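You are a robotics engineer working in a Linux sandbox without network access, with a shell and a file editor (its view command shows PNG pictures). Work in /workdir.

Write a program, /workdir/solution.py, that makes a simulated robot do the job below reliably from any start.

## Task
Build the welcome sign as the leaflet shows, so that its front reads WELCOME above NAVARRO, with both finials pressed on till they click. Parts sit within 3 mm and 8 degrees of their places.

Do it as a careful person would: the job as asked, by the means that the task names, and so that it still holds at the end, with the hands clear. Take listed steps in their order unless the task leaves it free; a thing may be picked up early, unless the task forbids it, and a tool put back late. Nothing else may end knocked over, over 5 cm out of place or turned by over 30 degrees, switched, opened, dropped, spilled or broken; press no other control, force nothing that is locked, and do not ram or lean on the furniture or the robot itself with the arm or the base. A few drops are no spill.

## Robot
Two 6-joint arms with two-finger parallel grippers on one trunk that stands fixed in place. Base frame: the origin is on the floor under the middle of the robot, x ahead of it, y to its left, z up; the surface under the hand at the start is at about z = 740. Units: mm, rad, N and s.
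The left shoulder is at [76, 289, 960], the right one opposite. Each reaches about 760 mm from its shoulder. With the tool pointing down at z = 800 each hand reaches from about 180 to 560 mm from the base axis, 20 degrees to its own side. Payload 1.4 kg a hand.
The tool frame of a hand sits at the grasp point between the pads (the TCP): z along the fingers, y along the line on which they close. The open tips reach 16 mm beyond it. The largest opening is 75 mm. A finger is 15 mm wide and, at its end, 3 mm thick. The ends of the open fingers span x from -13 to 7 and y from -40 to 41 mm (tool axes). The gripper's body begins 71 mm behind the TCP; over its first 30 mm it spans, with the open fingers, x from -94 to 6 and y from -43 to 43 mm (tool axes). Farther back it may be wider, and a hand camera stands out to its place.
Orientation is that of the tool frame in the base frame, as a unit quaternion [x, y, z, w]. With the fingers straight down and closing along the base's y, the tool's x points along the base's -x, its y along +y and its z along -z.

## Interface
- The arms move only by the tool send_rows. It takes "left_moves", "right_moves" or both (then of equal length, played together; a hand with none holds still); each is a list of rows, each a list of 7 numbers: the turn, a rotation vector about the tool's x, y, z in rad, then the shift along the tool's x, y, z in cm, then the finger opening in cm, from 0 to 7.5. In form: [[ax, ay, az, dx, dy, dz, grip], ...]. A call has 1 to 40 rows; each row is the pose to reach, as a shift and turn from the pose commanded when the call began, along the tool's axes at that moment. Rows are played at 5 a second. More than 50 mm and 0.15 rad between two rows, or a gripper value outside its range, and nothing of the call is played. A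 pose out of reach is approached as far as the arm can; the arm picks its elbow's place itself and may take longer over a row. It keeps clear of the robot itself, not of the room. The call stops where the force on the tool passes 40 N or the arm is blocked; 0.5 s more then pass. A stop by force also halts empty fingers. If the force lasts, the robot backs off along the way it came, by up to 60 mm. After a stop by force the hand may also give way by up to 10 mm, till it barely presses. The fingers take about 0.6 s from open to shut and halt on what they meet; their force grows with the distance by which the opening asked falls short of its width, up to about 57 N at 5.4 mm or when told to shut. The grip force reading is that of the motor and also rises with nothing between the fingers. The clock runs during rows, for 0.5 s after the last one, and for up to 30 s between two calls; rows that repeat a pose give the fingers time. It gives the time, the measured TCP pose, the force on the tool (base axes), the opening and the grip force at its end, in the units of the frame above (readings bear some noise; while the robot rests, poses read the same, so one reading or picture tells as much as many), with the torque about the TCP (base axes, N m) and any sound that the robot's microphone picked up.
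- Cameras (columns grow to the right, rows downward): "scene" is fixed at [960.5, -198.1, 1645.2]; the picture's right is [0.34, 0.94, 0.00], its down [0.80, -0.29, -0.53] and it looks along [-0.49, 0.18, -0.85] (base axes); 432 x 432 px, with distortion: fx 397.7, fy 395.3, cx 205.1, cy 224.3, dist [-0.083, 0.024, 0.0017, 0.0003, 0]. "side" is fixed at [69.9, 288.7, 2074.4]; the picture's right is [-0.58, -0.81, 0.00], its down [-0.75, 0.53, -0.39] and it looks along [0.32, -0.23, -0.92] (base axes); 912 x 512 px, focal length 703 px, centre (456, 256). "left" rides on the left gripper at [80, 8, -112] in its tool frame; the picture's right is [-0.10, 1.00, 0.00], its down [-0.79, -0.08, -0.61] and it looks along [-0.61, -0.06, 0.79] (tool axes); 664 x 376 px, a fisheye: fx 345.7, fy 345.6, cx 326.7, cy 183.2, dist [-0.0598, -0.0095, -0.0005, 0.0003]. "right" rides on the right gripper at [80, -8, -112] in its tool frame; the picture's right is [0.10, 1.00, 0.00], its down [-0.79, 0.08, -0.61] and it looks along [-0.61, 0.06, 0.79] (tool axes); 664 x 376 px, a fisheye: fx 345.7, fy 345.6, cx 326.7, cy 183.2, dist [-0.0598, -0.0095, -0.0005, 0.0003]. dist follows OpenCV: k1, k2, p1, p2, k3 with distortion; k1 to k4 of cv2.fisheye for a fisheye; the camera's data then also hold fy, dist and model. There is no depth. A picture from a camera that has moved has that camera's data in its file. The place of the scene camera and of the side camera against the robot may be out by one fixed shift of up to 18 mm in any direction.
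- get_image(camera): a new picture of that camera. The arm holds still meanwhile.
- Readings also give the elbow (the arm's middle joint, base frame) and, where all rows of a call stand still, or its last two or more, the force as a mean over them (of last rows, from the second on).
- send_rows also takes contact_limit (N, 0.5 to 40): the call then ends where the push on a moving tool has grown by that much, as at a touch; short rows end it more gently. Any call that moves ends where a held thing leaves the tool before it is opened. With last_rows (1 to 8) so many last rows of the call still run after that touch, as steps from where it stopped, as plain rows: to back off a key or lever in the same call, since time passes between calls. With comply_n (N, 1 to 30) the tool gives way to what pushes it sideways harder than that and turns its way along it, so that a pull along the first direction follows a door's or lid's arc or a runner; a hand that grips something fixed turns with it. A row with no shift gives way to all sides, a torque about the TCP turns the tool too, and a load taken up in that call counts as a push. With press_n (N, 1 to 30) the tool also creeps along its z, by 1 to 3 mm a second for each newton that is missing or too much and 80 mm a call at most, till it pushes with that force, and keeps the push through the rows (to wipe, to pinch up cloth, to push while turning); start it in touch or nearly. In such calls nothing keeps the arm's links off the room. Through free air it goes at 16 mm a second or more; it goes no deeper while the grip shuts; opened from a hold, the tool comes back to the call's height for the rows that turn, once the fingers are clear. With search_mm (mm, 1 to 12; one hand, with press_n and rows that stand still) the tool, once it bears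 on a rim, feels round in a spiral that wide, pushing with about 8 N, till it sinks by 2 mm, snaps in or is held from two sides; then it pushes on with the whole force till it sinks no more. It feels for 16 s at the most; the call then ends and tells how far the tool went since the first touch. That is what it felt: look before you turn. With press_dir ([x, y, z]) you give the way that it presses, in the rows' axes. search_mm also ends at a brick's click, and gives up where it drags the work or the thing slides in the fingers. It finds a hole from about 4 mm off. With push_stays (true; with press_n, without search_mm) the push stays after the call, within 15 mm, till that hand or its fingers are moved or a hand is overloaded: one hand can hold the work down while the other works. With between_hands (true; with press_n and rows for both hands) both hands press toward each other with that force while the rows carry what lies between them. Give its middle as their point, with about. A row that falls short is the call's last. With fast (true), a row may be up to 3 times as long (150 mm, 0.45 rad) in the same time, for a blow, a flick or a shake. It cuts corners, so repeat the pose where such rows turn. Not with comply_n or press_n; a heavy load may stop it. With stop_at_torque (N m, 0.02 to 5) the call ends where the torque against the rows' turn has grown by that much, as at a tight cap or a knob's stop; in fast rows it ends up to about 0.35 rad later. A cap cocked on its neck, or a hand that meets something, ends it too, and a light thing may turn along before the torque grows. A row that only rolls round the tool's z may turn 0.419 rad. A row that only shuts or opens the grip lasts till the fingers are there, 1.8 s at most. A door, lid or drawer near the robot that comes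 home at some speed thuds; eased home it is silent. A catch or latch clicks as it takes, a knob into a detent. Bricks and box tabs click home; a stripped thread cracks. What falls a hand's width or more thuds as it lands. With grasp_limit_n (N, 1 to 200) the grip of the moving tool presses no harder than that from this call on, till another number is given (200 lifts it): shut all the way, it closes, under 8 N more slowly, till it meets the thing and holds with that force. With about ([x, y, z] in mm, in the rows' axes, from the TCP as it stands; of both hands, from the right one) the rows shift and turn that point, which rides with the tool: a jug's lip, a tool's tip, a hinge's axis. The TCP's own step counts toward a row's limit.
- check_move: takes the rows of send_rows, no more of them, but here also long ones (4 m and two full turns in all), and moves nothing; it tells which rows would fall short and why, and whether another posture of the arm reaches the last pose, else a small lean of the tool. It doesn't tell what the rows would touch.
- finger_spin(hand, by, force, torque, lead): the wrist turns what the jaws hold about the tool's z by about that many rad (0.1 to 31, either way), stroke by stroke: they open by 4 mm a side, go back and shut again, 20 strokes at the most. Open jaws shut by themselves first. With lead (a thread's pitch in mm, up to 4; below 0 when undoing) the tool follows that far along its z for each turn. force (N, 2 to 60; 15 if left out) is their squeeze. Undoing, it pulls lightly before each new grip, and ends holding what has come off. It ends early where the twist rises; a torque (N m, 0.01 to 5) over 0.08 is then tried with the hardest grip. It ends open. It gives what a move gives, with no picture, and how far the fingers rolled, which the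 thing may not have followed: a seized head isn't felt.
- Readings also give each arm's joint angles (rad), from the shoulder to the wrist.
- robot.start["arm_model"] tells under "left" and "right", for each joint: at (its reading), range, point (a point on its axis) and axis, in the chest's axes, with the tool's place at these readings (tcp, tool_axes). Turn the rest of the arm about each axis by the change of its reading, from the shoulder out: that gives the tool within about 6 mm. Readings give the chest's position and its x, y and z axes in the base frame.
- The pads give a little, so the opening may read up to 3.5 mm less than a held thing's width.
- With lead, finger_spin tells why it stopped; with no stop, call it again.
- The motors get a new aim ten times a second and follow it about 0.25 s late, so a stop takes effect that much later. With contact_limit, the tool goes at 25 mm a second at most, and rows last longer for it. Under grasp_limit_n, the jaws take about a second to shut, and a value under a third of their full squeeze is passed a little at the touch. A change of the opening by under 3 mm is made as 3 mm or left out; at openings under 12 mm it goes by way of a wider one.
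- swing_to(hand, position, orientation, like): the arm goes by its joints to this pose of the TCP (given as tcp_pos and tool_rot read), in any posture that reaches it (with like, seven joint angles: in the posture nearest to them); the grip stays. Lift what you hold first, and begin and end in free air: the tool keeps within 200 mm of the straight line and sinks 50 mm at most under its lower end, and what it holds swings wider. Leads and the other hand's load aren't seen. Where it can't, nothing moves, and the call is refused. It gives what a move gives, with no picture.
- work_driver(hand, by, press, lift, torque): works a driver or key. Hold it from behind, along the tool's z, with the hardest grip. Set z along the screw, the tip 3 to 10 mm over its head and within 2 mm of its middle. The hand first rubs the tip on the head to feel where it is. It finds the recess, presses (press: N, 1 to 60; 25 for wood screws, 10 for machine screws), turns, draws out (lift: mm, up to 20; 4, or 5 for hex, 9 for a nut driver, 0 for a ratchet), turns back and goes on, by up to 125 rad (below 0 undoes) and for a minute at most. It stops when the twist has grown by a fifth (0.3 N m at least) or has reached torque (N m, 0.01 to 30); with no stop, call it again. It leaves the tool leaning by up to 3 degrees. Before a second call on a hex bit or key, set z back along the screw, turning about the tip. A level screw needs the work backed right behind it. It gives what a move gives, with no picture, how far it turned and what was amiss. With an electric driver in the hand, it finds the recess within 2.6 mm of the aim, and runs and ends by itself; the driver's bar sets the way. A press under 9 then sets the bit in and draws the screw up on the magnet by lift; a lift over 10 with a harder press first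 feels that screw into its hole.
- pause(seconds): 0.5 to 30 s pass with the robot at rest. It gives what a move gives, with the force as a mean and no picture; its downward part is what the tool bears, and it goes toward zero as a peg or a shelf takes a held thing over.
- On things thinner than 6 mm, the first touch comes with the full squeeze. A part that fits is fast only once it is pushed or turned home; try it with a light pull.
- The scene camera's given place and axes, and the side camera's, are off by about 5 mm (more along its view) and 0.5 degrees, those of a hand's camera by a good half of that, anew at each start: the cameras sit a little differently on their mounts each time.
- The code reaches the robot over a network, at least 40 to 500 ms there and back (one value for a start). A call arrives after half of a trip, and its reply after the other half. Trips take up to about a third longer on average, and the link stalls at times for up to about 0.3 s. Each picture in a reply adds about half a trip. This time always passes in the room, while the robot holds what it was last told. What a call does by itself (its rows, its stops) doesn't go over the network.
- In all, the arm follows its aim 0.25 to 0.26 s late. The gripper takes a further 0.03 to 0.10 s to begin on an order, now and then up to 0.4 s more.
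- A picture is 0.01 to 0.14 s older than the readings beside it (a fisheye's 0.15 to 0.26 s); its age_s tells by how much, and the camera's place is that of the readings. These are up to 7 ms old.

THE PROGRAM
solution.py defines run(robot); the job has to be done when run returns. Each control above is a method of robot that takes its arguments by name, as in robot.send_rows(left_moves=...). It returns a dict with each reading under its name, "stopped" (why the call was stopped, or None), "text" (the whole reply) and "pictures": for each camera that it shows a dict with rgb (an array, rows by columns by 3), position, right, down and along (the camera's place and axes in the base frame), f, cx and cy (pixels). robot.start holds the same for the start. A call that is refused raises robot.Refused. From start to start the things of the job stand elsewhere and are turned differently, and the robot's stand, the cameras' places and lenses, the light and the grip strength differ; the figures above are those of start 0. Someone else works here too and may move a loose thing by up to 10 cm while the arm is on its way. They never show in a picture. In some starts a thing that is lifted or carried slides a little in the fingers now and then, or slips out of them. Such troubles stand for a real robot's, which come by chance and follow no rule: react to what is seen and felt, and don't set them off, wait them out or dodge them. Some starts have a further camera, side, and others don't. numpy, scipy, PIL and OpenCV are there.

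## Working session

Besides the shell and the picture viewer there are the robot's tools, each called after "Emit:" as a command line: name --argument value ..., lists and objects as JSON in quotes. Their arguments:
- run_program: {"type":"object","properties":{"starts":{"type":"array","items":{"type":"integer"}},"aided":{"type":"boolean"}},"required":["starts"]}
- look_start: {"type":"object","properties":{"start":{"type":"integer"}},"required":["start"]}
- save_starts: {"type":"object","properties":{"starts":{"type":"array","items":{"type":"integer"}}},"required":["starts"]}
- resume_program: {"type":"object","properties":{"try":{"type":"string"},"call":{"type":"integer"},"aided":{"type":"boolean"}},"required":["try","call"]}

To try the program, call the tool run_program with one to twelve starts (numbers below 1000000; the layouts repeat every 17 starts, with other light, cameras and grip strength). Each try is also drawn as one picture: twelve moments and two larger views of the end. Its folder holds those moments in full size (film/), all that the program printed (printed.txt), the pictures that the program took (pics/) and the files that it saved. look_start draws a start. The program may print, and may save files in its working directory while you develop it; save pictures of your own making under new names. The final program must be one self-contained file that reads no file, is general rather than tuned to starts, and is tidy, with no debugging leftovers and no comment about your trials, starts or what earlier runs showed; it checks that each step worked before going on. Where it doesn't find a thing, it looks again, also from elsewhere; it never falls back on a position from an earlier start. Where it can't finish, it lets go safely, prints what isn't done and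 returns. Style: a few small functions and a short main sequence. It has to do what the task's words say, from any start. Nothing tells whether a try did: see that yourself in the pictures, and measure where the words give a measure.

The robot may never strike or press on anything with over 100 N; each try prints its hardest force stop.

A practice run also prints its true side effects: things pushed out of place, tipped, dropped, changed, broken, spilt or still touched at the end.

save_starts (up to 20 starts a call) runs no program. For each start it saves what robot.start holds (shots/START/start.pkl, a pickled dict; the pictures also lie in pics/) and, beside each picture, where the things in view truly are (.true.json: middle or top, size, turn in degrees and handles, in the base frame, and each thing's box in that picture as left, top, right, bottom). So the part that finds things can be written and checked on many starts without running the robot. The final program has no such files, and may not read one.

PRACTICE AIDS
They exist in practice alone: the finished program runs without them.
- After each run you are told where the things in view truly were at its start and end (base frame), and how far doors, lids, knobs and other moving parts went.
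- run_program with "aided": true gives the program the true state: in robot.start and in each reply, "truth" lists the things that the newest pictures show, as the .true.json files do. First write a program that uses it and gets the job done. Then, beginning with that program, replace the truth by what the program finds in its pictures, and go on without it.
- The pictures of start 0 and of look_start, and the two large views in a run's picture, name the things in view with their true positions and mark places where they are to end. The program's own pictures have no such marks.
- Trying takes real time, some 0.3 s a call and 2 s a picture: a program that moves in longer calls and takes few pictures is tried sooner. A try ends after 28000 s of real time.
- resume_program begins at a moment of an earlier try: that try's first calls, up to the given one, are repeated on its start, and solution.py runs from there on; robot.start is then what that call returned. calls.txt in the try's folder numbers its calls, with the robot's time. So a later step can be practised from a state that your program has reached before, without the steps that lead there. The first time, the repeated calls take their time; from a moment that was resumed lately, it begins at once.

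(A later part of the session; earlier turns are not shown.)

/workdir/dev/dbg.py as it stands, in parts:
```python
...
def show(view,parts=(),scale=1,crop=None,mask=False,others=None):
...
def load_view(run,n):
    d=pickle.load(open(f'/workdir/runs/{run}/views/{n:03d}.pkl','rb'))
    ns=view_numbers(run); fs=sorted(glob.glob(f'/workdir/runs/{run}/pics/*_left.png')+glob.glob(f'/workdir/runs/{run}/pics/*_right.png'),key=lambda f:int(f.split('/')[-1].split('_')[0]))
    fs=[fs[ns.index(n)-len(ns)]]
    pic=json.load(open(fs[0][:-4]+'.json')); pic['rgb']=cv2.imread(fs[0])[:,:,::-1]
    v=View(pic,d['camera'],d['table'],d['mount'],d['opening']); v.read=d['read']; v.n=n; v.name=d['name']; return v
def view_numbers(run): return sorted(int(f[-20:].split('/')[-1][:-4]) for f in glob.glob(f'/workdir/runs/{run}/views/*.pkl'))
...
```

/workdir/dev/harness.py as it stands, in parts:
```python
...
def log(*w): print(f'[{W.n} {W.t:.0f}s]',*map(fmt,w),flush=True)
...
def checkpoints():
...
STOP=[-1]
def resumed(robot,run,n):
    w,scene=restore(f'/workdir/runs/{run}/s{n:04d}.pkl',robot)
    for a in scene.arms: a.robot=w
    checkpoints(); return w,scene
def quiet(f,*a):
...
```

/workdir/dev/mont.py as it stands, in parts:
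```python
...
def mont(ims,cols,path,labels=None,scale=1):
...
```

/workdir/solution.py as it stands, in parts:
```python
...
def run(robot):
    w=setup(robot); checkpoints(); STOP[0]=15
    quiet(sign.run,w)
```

Emit:
run_program --starts '[0,4]'

```text
start 0: the program ran to its end; ended at 491 s after 292 calls; force stops 0; side effects: none; picture: runs/016_start0/film.png
truly, at the start (base frame, mm): sign base middle [576.0, 4.0, 753.0], turned -97.0 degrees; sign post middle [619.0, 319.0, 808.0], turned -104.0 degrees; sign post middle [602.0, 251.0, 808.0], turned -104.0 degrees; letter rail middle [365.0, -38.0, 751.0], turned -82.0 degrees; letter block middle [603.0, -322.0, 763.0], turned -83.0 degrees; letter block middle [514.0, 339.0, 763.0], turned -91.0 degrees; letter block middle [373.0, -401.0, 763.0], turned -73.0 degrees; letter block middle [320.0, 264.0, 763.0], turned -58.0 degrees; letter block middle [454.0, -175.0, 763.0], turned -63.0 degrees; letter block middle [503.0, 218.0, 763.0], turned -69.0 degrees; letter block middle [463.0, -269.0, 763.0], turned -80.0 degrees; letter block middle [464.0, 428.0, 763.0], turned -89.0 degrees; letter block middle [513.0, -247.0, 763.0], turned -61.0 degrees; letter block middle [375.0, 314.0, 763.0], turned -112.0 degrees; letter block middle [495.0, 284.0, 763.0], turned -103.0 degrees; letter block middle [583.0, -238.0, 763.0], turned -108.0 degrees
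truly, at the end (base frame, mm): sign base middle [470.0, 2.0, 753.0], turned -89.0 degrees; sign post middle [619.0, 319.0, 808.0], turned -104.0 degrees; sign post middle [602.0, 251.0, 808.0], turned -104.0 degrees; letter rail middle [365.0, -38.0, 751.0], turned -82.0 degrees; letter block middle [603.0, -322.0, 763.0], turned -83.0 degrees; letter block middle [514.0, 339.0, 763.0], turned -91.0 degrees; letter block middle [373.0, -401.0, 763.0], turned -73.0 degrees; letter block middle [320.0, 264.0, 763.0], turned -58.0 degrees; letter block middle [413.0, -323.0, 763.0], turned -91.0 degrees; letter block middle [503.0, 218.0, 763.0], turned -69.0 degrees; letter block middle [463.0, -269.0, 763.0], turned -80.0 degrees; letter block middle [434.0, 116.0, 777.0], turned -89.0 degrees; letter block middle [436.0, 1.0, 777.0], turned -89.0 degrees; letter block middle [436.0, 40.0, 777.0], turned -89.0 degrees; letter block middle [434.0, 78.0, 777.0], turned -89.0 degrees; letter block middle [583.0, -238.0, 763.0], turned -108.0 degrees
[292 491s] == advance 15
STUCK stop for dev

start 4: the program ran to its end; ended at 262 s after 148 calls; force stops 0; side effects: none; picture: runs/016_start4/film.png
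truly, at the start (base frame, mm): sign base middle [425.0, -18.0, 753.0], turned -93.0 degrees; sign post middle [585.0, 338.0, 808.0], turned -86.0 degrees; sign post middle [590.0, 268.0, 808.0], turned -86.0 degrees; letter rail middle [297.0, -21.0, 751.0], turned -94.0 degrees; letter block middle [304.0, -343.0, 763.0], turned -89.0 degrees; letter block middle [485.0, 238.0, 763.0], turned -127.0 degrees; letter block middle [225.0, -257.0, 763.0], turned -74.0 degrees; letter block middle [380.0, 276.0, 763.0], turned -86.0 degrees; letter block middle [557.0, -255.0, 763.0], turned -88.0 degrees; letter block middle [440.0, 224.0, 763.0], turned -78.0 degrees; letter block middle [430.0, -245.0, 763.0], turned -109.0 degrees; letter block middle [426.0, 348.0, 763.0], turned -118.0 degrees; letter block middle [479.0, -278.0, 763.0], turned -80.0 degrees; letter block middle [271.0, 289.0, 763.0], turned -83.0 degrees; letter block middle [554.0, 184.0, 763.0], turned -67.0 degrees; letter block middle [445.0, -329.0, 763.0], turned -94.0 degrees
truly, at the end (base frame, mm): sign base middle [423.0, -18.0, 753.0], turned -92.0 degrees; sign post middle [585.0, 338.0, 808.0], turned -86.0 degrees; sign post middle [590.0, 268.0, 808.0], turned -86.0 degrees; letter rail middle [297.0, -21.0, 751.0], turned -94.0 degrees; letter block middle [304.0, -343.0, 763.0], turned -89.0 degrees; letter block middle [485.0, 238.0, 763.0], turned -127.0 degrees; letter block middle [225.0, -257.0, 763.0], turned -74.0 degrees; letter block middle [380.0, 276.0, 763.0], turned -86.0 degrees; letter block middle [557.0, -255.0, 763.0], turned -88.0 degrees; letter block middle [440.0, 224.0, 763.0], turned -78.0 degrees; letter block middle [430.0, -245.0, 763.0], turned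 -109.0 degrees; letter block middle [394.0, 97.0, 777.0], turned -92.0 degrees; letter block middle [389.0, -18.0, 777.0], turned -92.0 degrees; letter block middle [391.0, 21.0, 777.0], turned -92.0 degrees; letter block middle [392.0, 59.0, 777.0], turned -94.0 degrees; letter block middle [445.0, -329.0, 763.0], turned -94.0 degrees
[148 262s] == advance 15
STUCK stop for dev
```

```bash
cd /workdir
grep -v "found\|settled" runs/016_start4/log.txt | cut -c1-140; grep -c . runs/016_start0/log.txt; grep -v "found\|settled\|sight" runs/016_start0/log.txt | cut -c1-140
```

```text
[52 66s] calibration 10 10 [0.45 0.39 0.8  0.07 0.09 0.19] [1.84 1.36 5.4  0.3  0.86 0.37] [ 0.14 -0.05  0.62 -3.57  1.21 -1.62] [-0.62  0.1
[82 103s] == bring_base_near 19
[82 103s] == advance 19
[82 103s] take letter N left [427.6 350.7 739.9]/-118.6/0.2 lean 24.89 to [399.1  97.1 754. ]/-92.8/0.0 True
[86 119s]    sight letter N [-1.23 -0.48 -1.08  0.41 -0.01  0.32] 0.73 70
[87 122s]    at grip [ 0.18 -1.16  0.54 -0.13  0.08 -0.12]
[88 124s]    gripped 31.00 [ 0.37 -0.81  0.46 -0.09  0.1   0.1 ]
[90 126s]    sight letter N [ 0.54  1.45 -0.58  0.41 -0.1   0.14] 0.71 49
[92 131s]    sight base [-1.53  1.1  -0.55 -0.18  0.22  0.44] 0.93 417
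[92 131s]    sight letter N [ 0.29  0.77 -0.87 -0.78  0.05  0.03] 0.76 49
[92 131s]    miss [ 0.63  3.95 10.13 -0.3  -0.52 -0.16]
[94 134s]    sight base [-0.23  0.13 -0.59 -0.15  0.19  0.11] 0.90 413
[94 134s]    sight letter N [-0.47 -0.29  0.09 -0.61 -0.04 -0.03] 0.63 49
[94 134s]    miss [-0.46  0.2  -0.62 -0.68 -0.25 -0.02]
[95 142s]    seated? [-0.35 -0.88 -1.46 -0.18  0.12 -0.13]
[99 147s]    sight base [-0.05 -0.86 -0.82 -0.14  0.25  0.39] 0.86 420
[99 147s]    sight letter N [-0.23  0.5   0.2   1.41 -0.07 -0.04] 0.98 52
[99 147s]    sits letter N [-0.23  0.5   0.2   1.41 -0.07 -0.04]
[99 147s] == advance 18
[99 147s] take letter A left [556.3 187.8 739.8]/-66.7/0.2 lean 25.17 to [396.4  60.5 753.6]/-91.9/0.3 True
[102 153s]    sight letter A [ 1.1   0.18 -1.55  0.9   0.08 -1.13] 0.83 70
[103 156s]    at grip [-0.19 -0.33 -1.16 -0.08 -0.01  0.21]
[104 158s]    gripped 31.30 [ 0.02  0.31  0.09 -0.05  0.13 -0.02]
[106 160s]    sight letter A [-0.18  0.96  0.18 -0.39  0.19 -0.09] 0.83 46
[108 169s]    sight base [ 0.15  0.12 -0.09 -0.17  0.12  0.15] 0.88 399
[108 169s]    sight letter A [ 0.17  0.54 -0.47  0.85 -0.02 -0.06] 0.79 47
[108 169s]    miss [ 0.87  3.85  9.97  0.76 -0.21 -0.11]
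[110 172s]    sight base [ 0.7  -0.35  0.22 -0.13  0.14 -0.01] 0.84 396
[110 172s]    sight letter A [-0.05 -0.04  0.12  0.16  0.14 -0.13] 0.76 46
[110 172s]    miss [ 0.38  0.01 -0.91 -0.14 -0.14 -0.26]
[111 180s]    seated? [ 0.35  0.23 -0.89  0.15  0.1  -0.15]
[115 186s]    sight base [-0.25  0.03 -0.18 -0.06  0.2  -0.09] 0.84 431
[115 186s]    sight letter A [ 0.01  0.26  0.09  0.95 -0.11  0.89] 0.98 52
[115 186s]    sits letter A [ 0.01  0.26  0.09  0.95 -0.11  0.89]
[115 186s] == advance 17
[115 186s] take letter V left [272.3 290.6 739.9]/-84.2/0.2 lean 14.77 to [394.9  21.9 754. ]/-91.8/0.2 True
[118 192s]    sight letter V [-1.01  1.73 -0.37  0.94  0.27  1.19] 0.94 70
[119 195s]    at grip [ 1.25 -0.29  0.53 -0.07  0.09 -0.06]
[120 197s]    gripped 31.00 [ 1.37 -0.49  0.5  -0.05  0.09  0.05]
[122 198s]    sight letter V [ 0.18  0.25  0.42  0.98 -0.12  0.1 ] 0.98 48
[124 208s]    sight base [-0.27  0.46  0.28 -0.1   0.09  0.06] 0.82 421
[124 208s]    sight letter V [-0.11 -0.33  0.23  0.34  0.05  0.  ] 0.90 48
[124 208s]    miss [ 0.92  1.93 12.68  0.67 -0.24  0.17]
[126 211s]    sight base [ 1.25 -0.72  0.52 -0.01  0.05 -0.14] 0.78 419
[126 211s]    sight letter V [ 0.08 -0.05  0.04 -0.23  0.01  0.02] 0.81 48
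[126 211s]    miss [-1.05  0.28 -0.84 -0.12  0.05  0.02]
[127 219s]    seated? [-0.89 -0.   -0.25  0.05  0.21  0.18]
[131 224s]    sight base [ 0.01 -0.59 -0.3  -0.01  0.1  -0.12] 0.77 424
[131 224s]    sight letter V [ 0.38  0.1   0.18  0.93 -0.97 -0.4 ] 0.87 52
[131 224s]    sits letter V [ 0.38  0.1   0.18  0.93 -0.97 -0.4 ]
[131 224s] == advance 16
[131 224s] take letter A right [ 482.1 -276.1  739.8]/-78.4/0.0 lean 24.97 to [392.8 -17.  753.7]/-92.0/0.1 True
[135 235s]    sight letter A [ 2.32 -1.22 -2.02  0.95 -0.39 -1.12] 0.83 70
[136 238s]    at grip [ 1.15 -0.1   0.27  0.11  0.06 -0.11]
[137 240s]    gripped 31.00 [ 0.51 -0.09  0.14 -0.01  0.05 -0.08]
[139 241s]    sight letter A [ 0.45  0.37 -0.36 -0.71 -0.14 -0.04] 0.81 47
[141 245s]    sight base [-1.87 -0.27  0.92  0.1   0.07 -0.21] 0.81 361
[141 245s]    sight letter A [-0.11 -0.15 -0.36  0.19 -0.1   0.06] 0.72 47
[141 245s]    miss [ 0.44  3.9  11.79  0.15  0.34  0.11]
[143 248s]    sight base [ 0.64 -0.02  1.03  0.03  0.   -0.08] 0.71 371
[143 248s]    sight letter A [ 0.05  0.15 -0.24 -0.36 -0.07  0.06] 0.83 47
[143 248s]    miss [ 0.03 -0.08 -0.2  -0.36 -0.01  0.05]
[144 257s]    seated? [-0.5   0.11 -1.69 -0.03  0.11 -0.05]
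[148 262s]    sight base [-0.82  0.3   0.97  0.19  0.09  0.29] 0.74 396
[148 262s]    sight letter A [ 0.41  0.69 -0.3   1.1  -0.07 -0.18] 1.00 52
[148 262s]    sits letter A [ 0.41  0.69 -0.3   1.1  -0.07 -0.18]
[148 262s] == advance 15
STUCK stop for dev
110
[50 65s] calibration 10 10 [0.45 0.48 0.4  0.08 0.04 0.06] [1.38 0.8  1.59 0.19 0.15 0.24] [-0.45 -0.35  0.46 -0.72  1.76  0.18] [ 0.14  0.0
[200 281s] == bring_base_near 19
[200 281s] take letter O right [ 447.4 -173.9  739.8]/-62.4/0.1 lean 25.11 to [ 412.1 -320.5  739.9]/-91.5/0.0 True
[204 294s]    at grip [ 0.4   0.18 -0.31 -0.09  0.34 -0.04]
[205 295s]    gripped 31.00 [ 0.35  0.4  -0.4  -0.06  0.33  0.06]
[214 312s] == bring_base_near 19
[214 312s] take base left [570.    5.6 766. ]/-97.3/0.0 lean 30.00 to [460.   0. 766.]/-90.0/0.0 True
[219 326s]    at grip [ 0.34  0.65 -0.5  -0.06  0.33 -0.02]
[220 328s]    gripped 42.60 [ 1.24 -0.74 -0.2   0.08  0.46  0.06]
[226 340s] == advance 19
[226 340s] take letter N left [457.6 429.7 739.8]/-89.5/0.2 lean 25.14 to [434.3 118.6 754. ]/-89.8/0.0 True
[230 351s]    at grip [ 0.34  0.28  0.68 -0.15  0.12 -0.11]
[231 352s]    gripped 31.20 [ 0.33 -0.12  0.68 -0.15  0.12 -0.11]
[235 358s]    miss [ 0.77  5.28 10.42 -0.36 -0.45 -0.2 ]
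[237 362s]    miss [ 0.44 -0.92 -2.18 -0.63 -0.    0.09]
[238 370s]    seated? [ 0.75 -0.96 -2.29 -0.11  0.05 -0.2 ]
[242 375s]    sits letter N [ 0.28  0.31 -0.01  1.56 -0.16  0.11]
[242 375s] == advance 18
[242 375s] take letter A left [490.1 286.4 739.8]/-102.4/0.2 lean 25.20 to [431.9  80.7 753.8]/-89.5/0.1 True
[246 384s]    at grip [ 2.11  0.73  1.5  -0.17  0.18 -0.21]
[247 386s]    gripped 31.00 [ 2.2   0.3   1.46 -0.17  0.18 -0.21]
[251 396s]    miss [ 1.65  1.62 10.02  1.03 -0.44 -0.39]
[253 399s]    miss [ 0.12 -0.47  0.37 -0.8  -0.24 -0.06]
[254 407s]    seated? [-0.48 -2.18 -0.07 -0.28  0.32  0.02]
[258 413s]    sits letter A [ 0.26 -0.18  0.24  1.18 -0.18 -0.07]
[258 413s] == advance 17
[258 413s] take letter V left [369.3 317.8 739.9]/-113.1/0.2 lean 24.82 to [431.8  42.9 754.1]/-89.1/0.1 True
[262 423s]    at grip [ 0.49 -0.6   0.67 -0.16 -0.08 -0.06]
[263 424s]    gripped 31.00 [ 1.1  -0.33  0.39 -0.17  0.05 -0.2 ]
[268 436s]    miss [ 0.49  2.61 10.57  0.91 -0.15 -0.52]
[270 439s]    miss [-1.16  0.14 -0.29  0.26 -0.16 -0.15]
[271 447s]    seated? [-0.9   0.01  0.19 -0.14  0.14 -0.04]
[275 453s]    sits letter V [ 0.54  0.35  0.55  1.21 -0.64 -0.52]
[275 453s] == advance 16
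[275 453s] take letter A right [ 506.  -246.   739.8]/-59.5/0.1 lean 25.03 to [433.1   4.1 754.9]/-89.1/0.1 True
[280 466s]    at grip [ 2.01  0.23  1.26 -0.1   0.08  0.19]
[281 468s]    gripped 31.20 [ 1.35  1.17  1.1  -0.2   0.16  0.33]
[285 475s]    miss [-1.57  4.31 12.04 -0.71 -0.11  0.8 ]
[287 478s]    miss [-0.02 -1.88 -1.59  0.21 -0.03  0.4 ]
[288 486s]    seated? [-0.36 -0.81 -1.14 -0.05 -0.13 -0.02]
[292 491s]    sits letter A [ 0.01  0.44 -0.42  1.02 -0.04 -0.23]
[292 491s] == advance 15
STUCK stop for dev
```

```bash
cd /workdir && grep "found\|lost" runs/016_start0/log.txt | cut -c1-90 | awk '{printf "%s %s %s %s%s%s; ", $1,$3,$4,$5,$6,$7}'; cat > solution.py <<'EOF'
import sys; sys.path.insert(0,'/workdir/dev')
from harness import *
def run(robot):
    w,scene=resumed(robot,'016_start4',148); STOP[0]=9
    quiet(sign.persist,scene,sign.advance)
EOF
```

```text
[80 found rail [354.8-35.3761.6]/-82.7/0.1; [80 found holder [606.9285.9740.3]/-104.8/0.3; [80 found letter [457.6429.7739.8]/-89.5/0.2; [80 found letter [369.3317.8739.9]/-113.1/0.2; [80 found letter [492.4-351.5; [80 found letter [440.1302.739.9]/-80.3/0.1; [80 found letter [362.6-400.7; [80 found letter [509.9341.4739.8]/-91.5/0.2; [80 found letter [490.1286.4739.8]/-102.4/0.2; [80 found letter [456.2-267.8; [80 found letter [497.6219.8739.8]/-69.6/0.2; [80 found letter [447.4-173.9; [80 found letter [506.-246.; [80 found letter [593.7-322.6; [80 found finial [657.5-304.7; [80 found finial [627.1-254.5; [80 found post [616.5319.8749.2]/-104.3/0.5; [80 found post [601.1252.1749.2]/-103.5/0.3; [110 found letter [316.5267.7739.8]/-58.4/0.1; [200 found letter [576.9-237.9; 
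```

Emit:
resume_program --try "016_start4" --call 148

```text
start 4: the program ran to its end; ended at 627 s after 205 calls; force stops 0; side effects: none; picture: runs/017_start4/film.png
truly, at the start (base frame, mm): sign base middle [425.0, -18.0, 753.0], turned -93.0 degrees; sign post middle [585.0, 338.0, 808.0], turned -86.0 degrees; sign post middle [590.0, 268.0, 808.0], turned -86.0 degrees; letter rail middle [297.0, -21.0, 751.0], turned -94.0 degrees; letter block middle [304.0, -343.0, 763.0], turned -89.0 degrees; letter block middle [485.0, 238.0, 763.0], turned -127.0 degrees; letter block middle [225.0, -257.0, 763.0], turned -74.0 degrees; letter block middle [380.0, 276.0, 763.0], turned -86.0 degrees; letter block middle [557.0, -255.0, 763.0], turned -88.0 degrees; letter block middle [440.0, 224.0, 763.0], turned -78.0 degrees; letter block middle [430.0, -245.0, 763.0], turned -109.0 degrees; letter block middle [426.0, 348.0, 763.0], turned -118.0 degrees; letter block middle [479.0, -278.0, 763.0], turned -80.0 degrees; letter block middle [271.0, 289.0, 763.0], turned -83.0 degrees; letter block middle [554.0, 184.0, 763.0], turned -67.0 degrees; letter block middle [445.0, -329.0, 763.0], turned -94.0 degrees
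truly, at the end (base frame, mm): sign base middle [423.0, -18.0, 753.0], turned -92.0 degrees; sign post middle [585.0, 338.0, 808.0], turned -86.0 degrees; sign post middle [393.0, -224.0, 752.0], turned -172.0 degrees; letter rail middle [297.0, -21.0, 751.0], turned -94.0 degrees; letter block middle [304.0, -343.0, 763.0], turned -89.0 degrees; letter block middle [485.0, 238.0, 763.0], turned -127.0 degrees; letter block middle [225.0, -257.0, 763.0], turned -74.0 degrees; letter block middle [380.0, 276.0, 763.0], turned -86.0 degrees; letter block middle [384.0, -131.0, 777.0], turned -92.0 degrees; letter block middle [440.0, 224.0, 763.0], turned -78.0 degrees; letter block middle [431.0, -248.0, 763.0], turned -114.0 degrees; letter block middle [394.0, 97.0, 777.0], turned -92.0 degrees; letter block middle [389.0, -17.0, 777.0], turned -94.0 degrees; letter block middle [391.0, 21.0, 777.0], turned -92.0 degrees; letter block middle [392.0, 59.0, 777.0], turned -94.0 degrees; letter block middle [386.0, -93.0, 777.0], turned -93.0 degrees
[223 438s] TROUBLE the post is not seen in the hand
[223 438s] lost post [ 457.8 -166.8  784.8]/-91.5/14.2
STUCK could not find every post
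```

```bash
cd /workdir && grep -v "settled" runs/017_start4/log.txt | cut -c1-140 | tail -32; cd dev; cat > v.py <<'EOF'
"python3 v.py run n1 n2 ... : montage of logged views"
from harness import *
import sys
run=sys.argv[1]; ns=[int(a) for a in sys.argv[2:]]
al=view_numbers(run)
if len(ns)==2 and ns[1]<0: ns=[n for n in al if n>=ns[0]][:-ns[1]]
mont([show(load_view(run,n)) for n in ns],2 if len(ns)<5 else 3,'/workdir/tmp/a.png',ns,1 if len(ns)<5 else .75)
EOF
python3 v.py 017_start4 200 -9
```

```text
[186 352s]    at grip [1.83 0.49 1.22 0.06 0.3  0.02]
[187 354s]    gripped 31.00 [1.57 0.38 1.58 0.06 0.3  0.02]
[189 356s]    sight letter O [ 0.36 -0.35 -0.86 -0.96 -0.28  0.01] 0.96 50
[191 360s]    sight base [ 0.92  0.09 -1.09  0.06 -0.2  -0.25] 0.65 272
[191 360s]    sight letter O [-0.05 -0.25  0.31  0.29  0.03  0.09] 0.76 50
[191 360s]    miss [-1.14  3.21 12.32  0.45  0.5   0.49]
[193 363s]    sight base [-0.31 -0.3  -0.61  0.24 -0.16  0.09] 0.55 255
[193 363s]    sight letter O [-0.01 -0.24  0.18  0.07  0.07  0.08] 0.82 50
[193 363s]    miss [ 1.11  0.21  0.27  0.09 -0.05 -0.03]
[194 371s]    seated? [ 0.37 -0.9  -0.33 -0.41  0.16  0.06]
[198 377s]    sight base [ 0.24 -0.45 -1.12  0.09 -0.26  0.04] 0.58 303
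[198 377s]    sight letter O [ 0.01  0.51 -0.22  0.95 -0.26  0.06] 1.00 52
[198 377s]    sits letter O [ 0.01  0.51 -0.22  0.95 -0.26  0.06]
[198 377s] == advance 12
[198 377s] take post left [591.9 272.1 749.1]/-88.4/0.7 lean 20.45 to [318.6 198.4 740. ]/-116.5/0.0 False
[202 387s]    sight post [ 0.47  4.57  0.28  0.24 -0.07  1.01] 0.84 126
[203 391s]    at grip [ 0.61  0.34  0.76 -0.05  0.16 -0.33]
[204 393s]    gripped 23.20 [ 0.48 -0.38  0.37 -0.14  0.16 -0.2 ]
[206 394s]    sight post [ 0.23 -2.81 -1.32 -1.24  0.01  0.01] 0.75 107
[208 400s]    sight post [ 0.03  0.45 -0.36 -0.01 -0.04 -0.04] 0.76 107
[213 413s] == advance 12
[213 413s] take post right [316.3 198.8 740. ]/-26.6/0.8 lean 25.22 to [ 453.7 -169.5  750.6]/-92.4/0.3 True
[217 425s]    sight post [-1.45  4.35  0.33 -0.06 -0.33 -0.2 ] 0.75 117
[218 429s]    at grip [ 0.26 -0.07 -0.01 -0.21 -0.08 -0.17]
[219 431s]    gripped 23.20 [-1.28 -0.06 -1.06 -0.14  0.08 -0.02]
[221 432s]    sight post [-0.42  1.95  1.83  3.21  0.57  0.04] 0.61 93
[223 438s]    sight base [ 1.37  0.94 -2.67 -0.23 -0.42 -0.24] 0.97 109
[223 438s]    sight post [-0.03 -0.37  0.79  0.12  0.02  0.12] 0.55 91
[223 438s]    sight post [ 0.2  -2.98 -6.35 -1.26 -0.09  0.45] 0.46 111
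[223 438s] TROUBLE the post is not seen in the hand
[223 438s] lost post [ 457.8 -166.8  784.8]/-91.5/14.2
STUCK could not find every post
```

View /workdir/tmp/a.png

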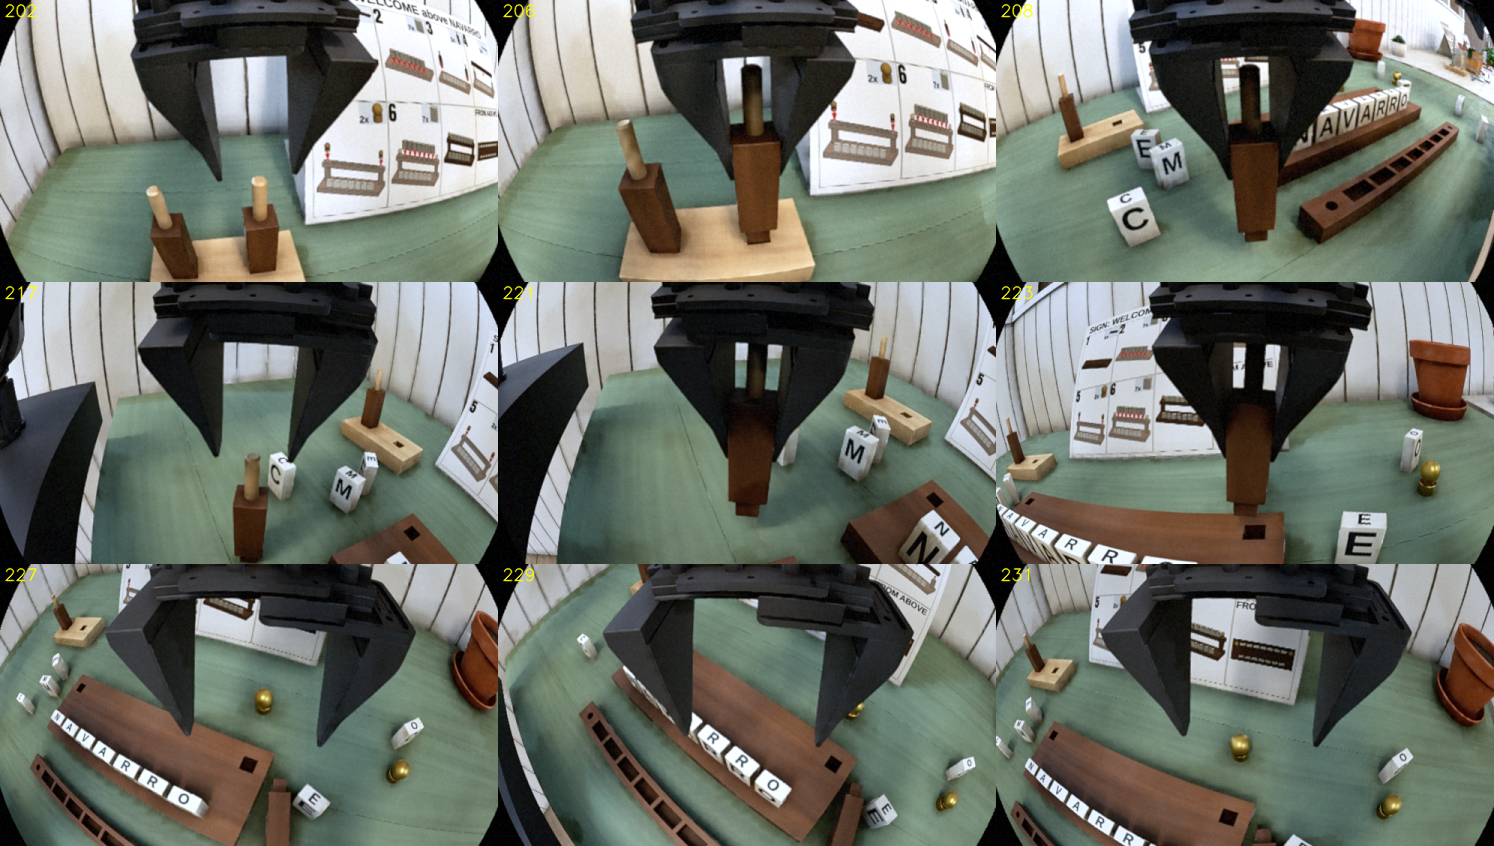

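```bash
cd /workdir; wc -l src/*.py; cat solution.py
```

```text
  132 src/10_geometry.py
  192 src/20_parts.py
  204 src/30_vision.py
   39 src/33_read.py
  119 src/35_find.py
  143 src/40_arm.py
   97 src/45_calibrate.py
  184 src/50_scene.py
  173 src/60_plan.py
  208 src/70_moves.py
   80 src/80_main.py
 1571 total
import sys; sys.path.insert(0,'/workdir/dev')
from harness import *
def run(robot):
    w,scene=resumed(robot,'016_start4',148); STOP[0]=9
    quiet(sign.persist,scene,sign.advance)
```

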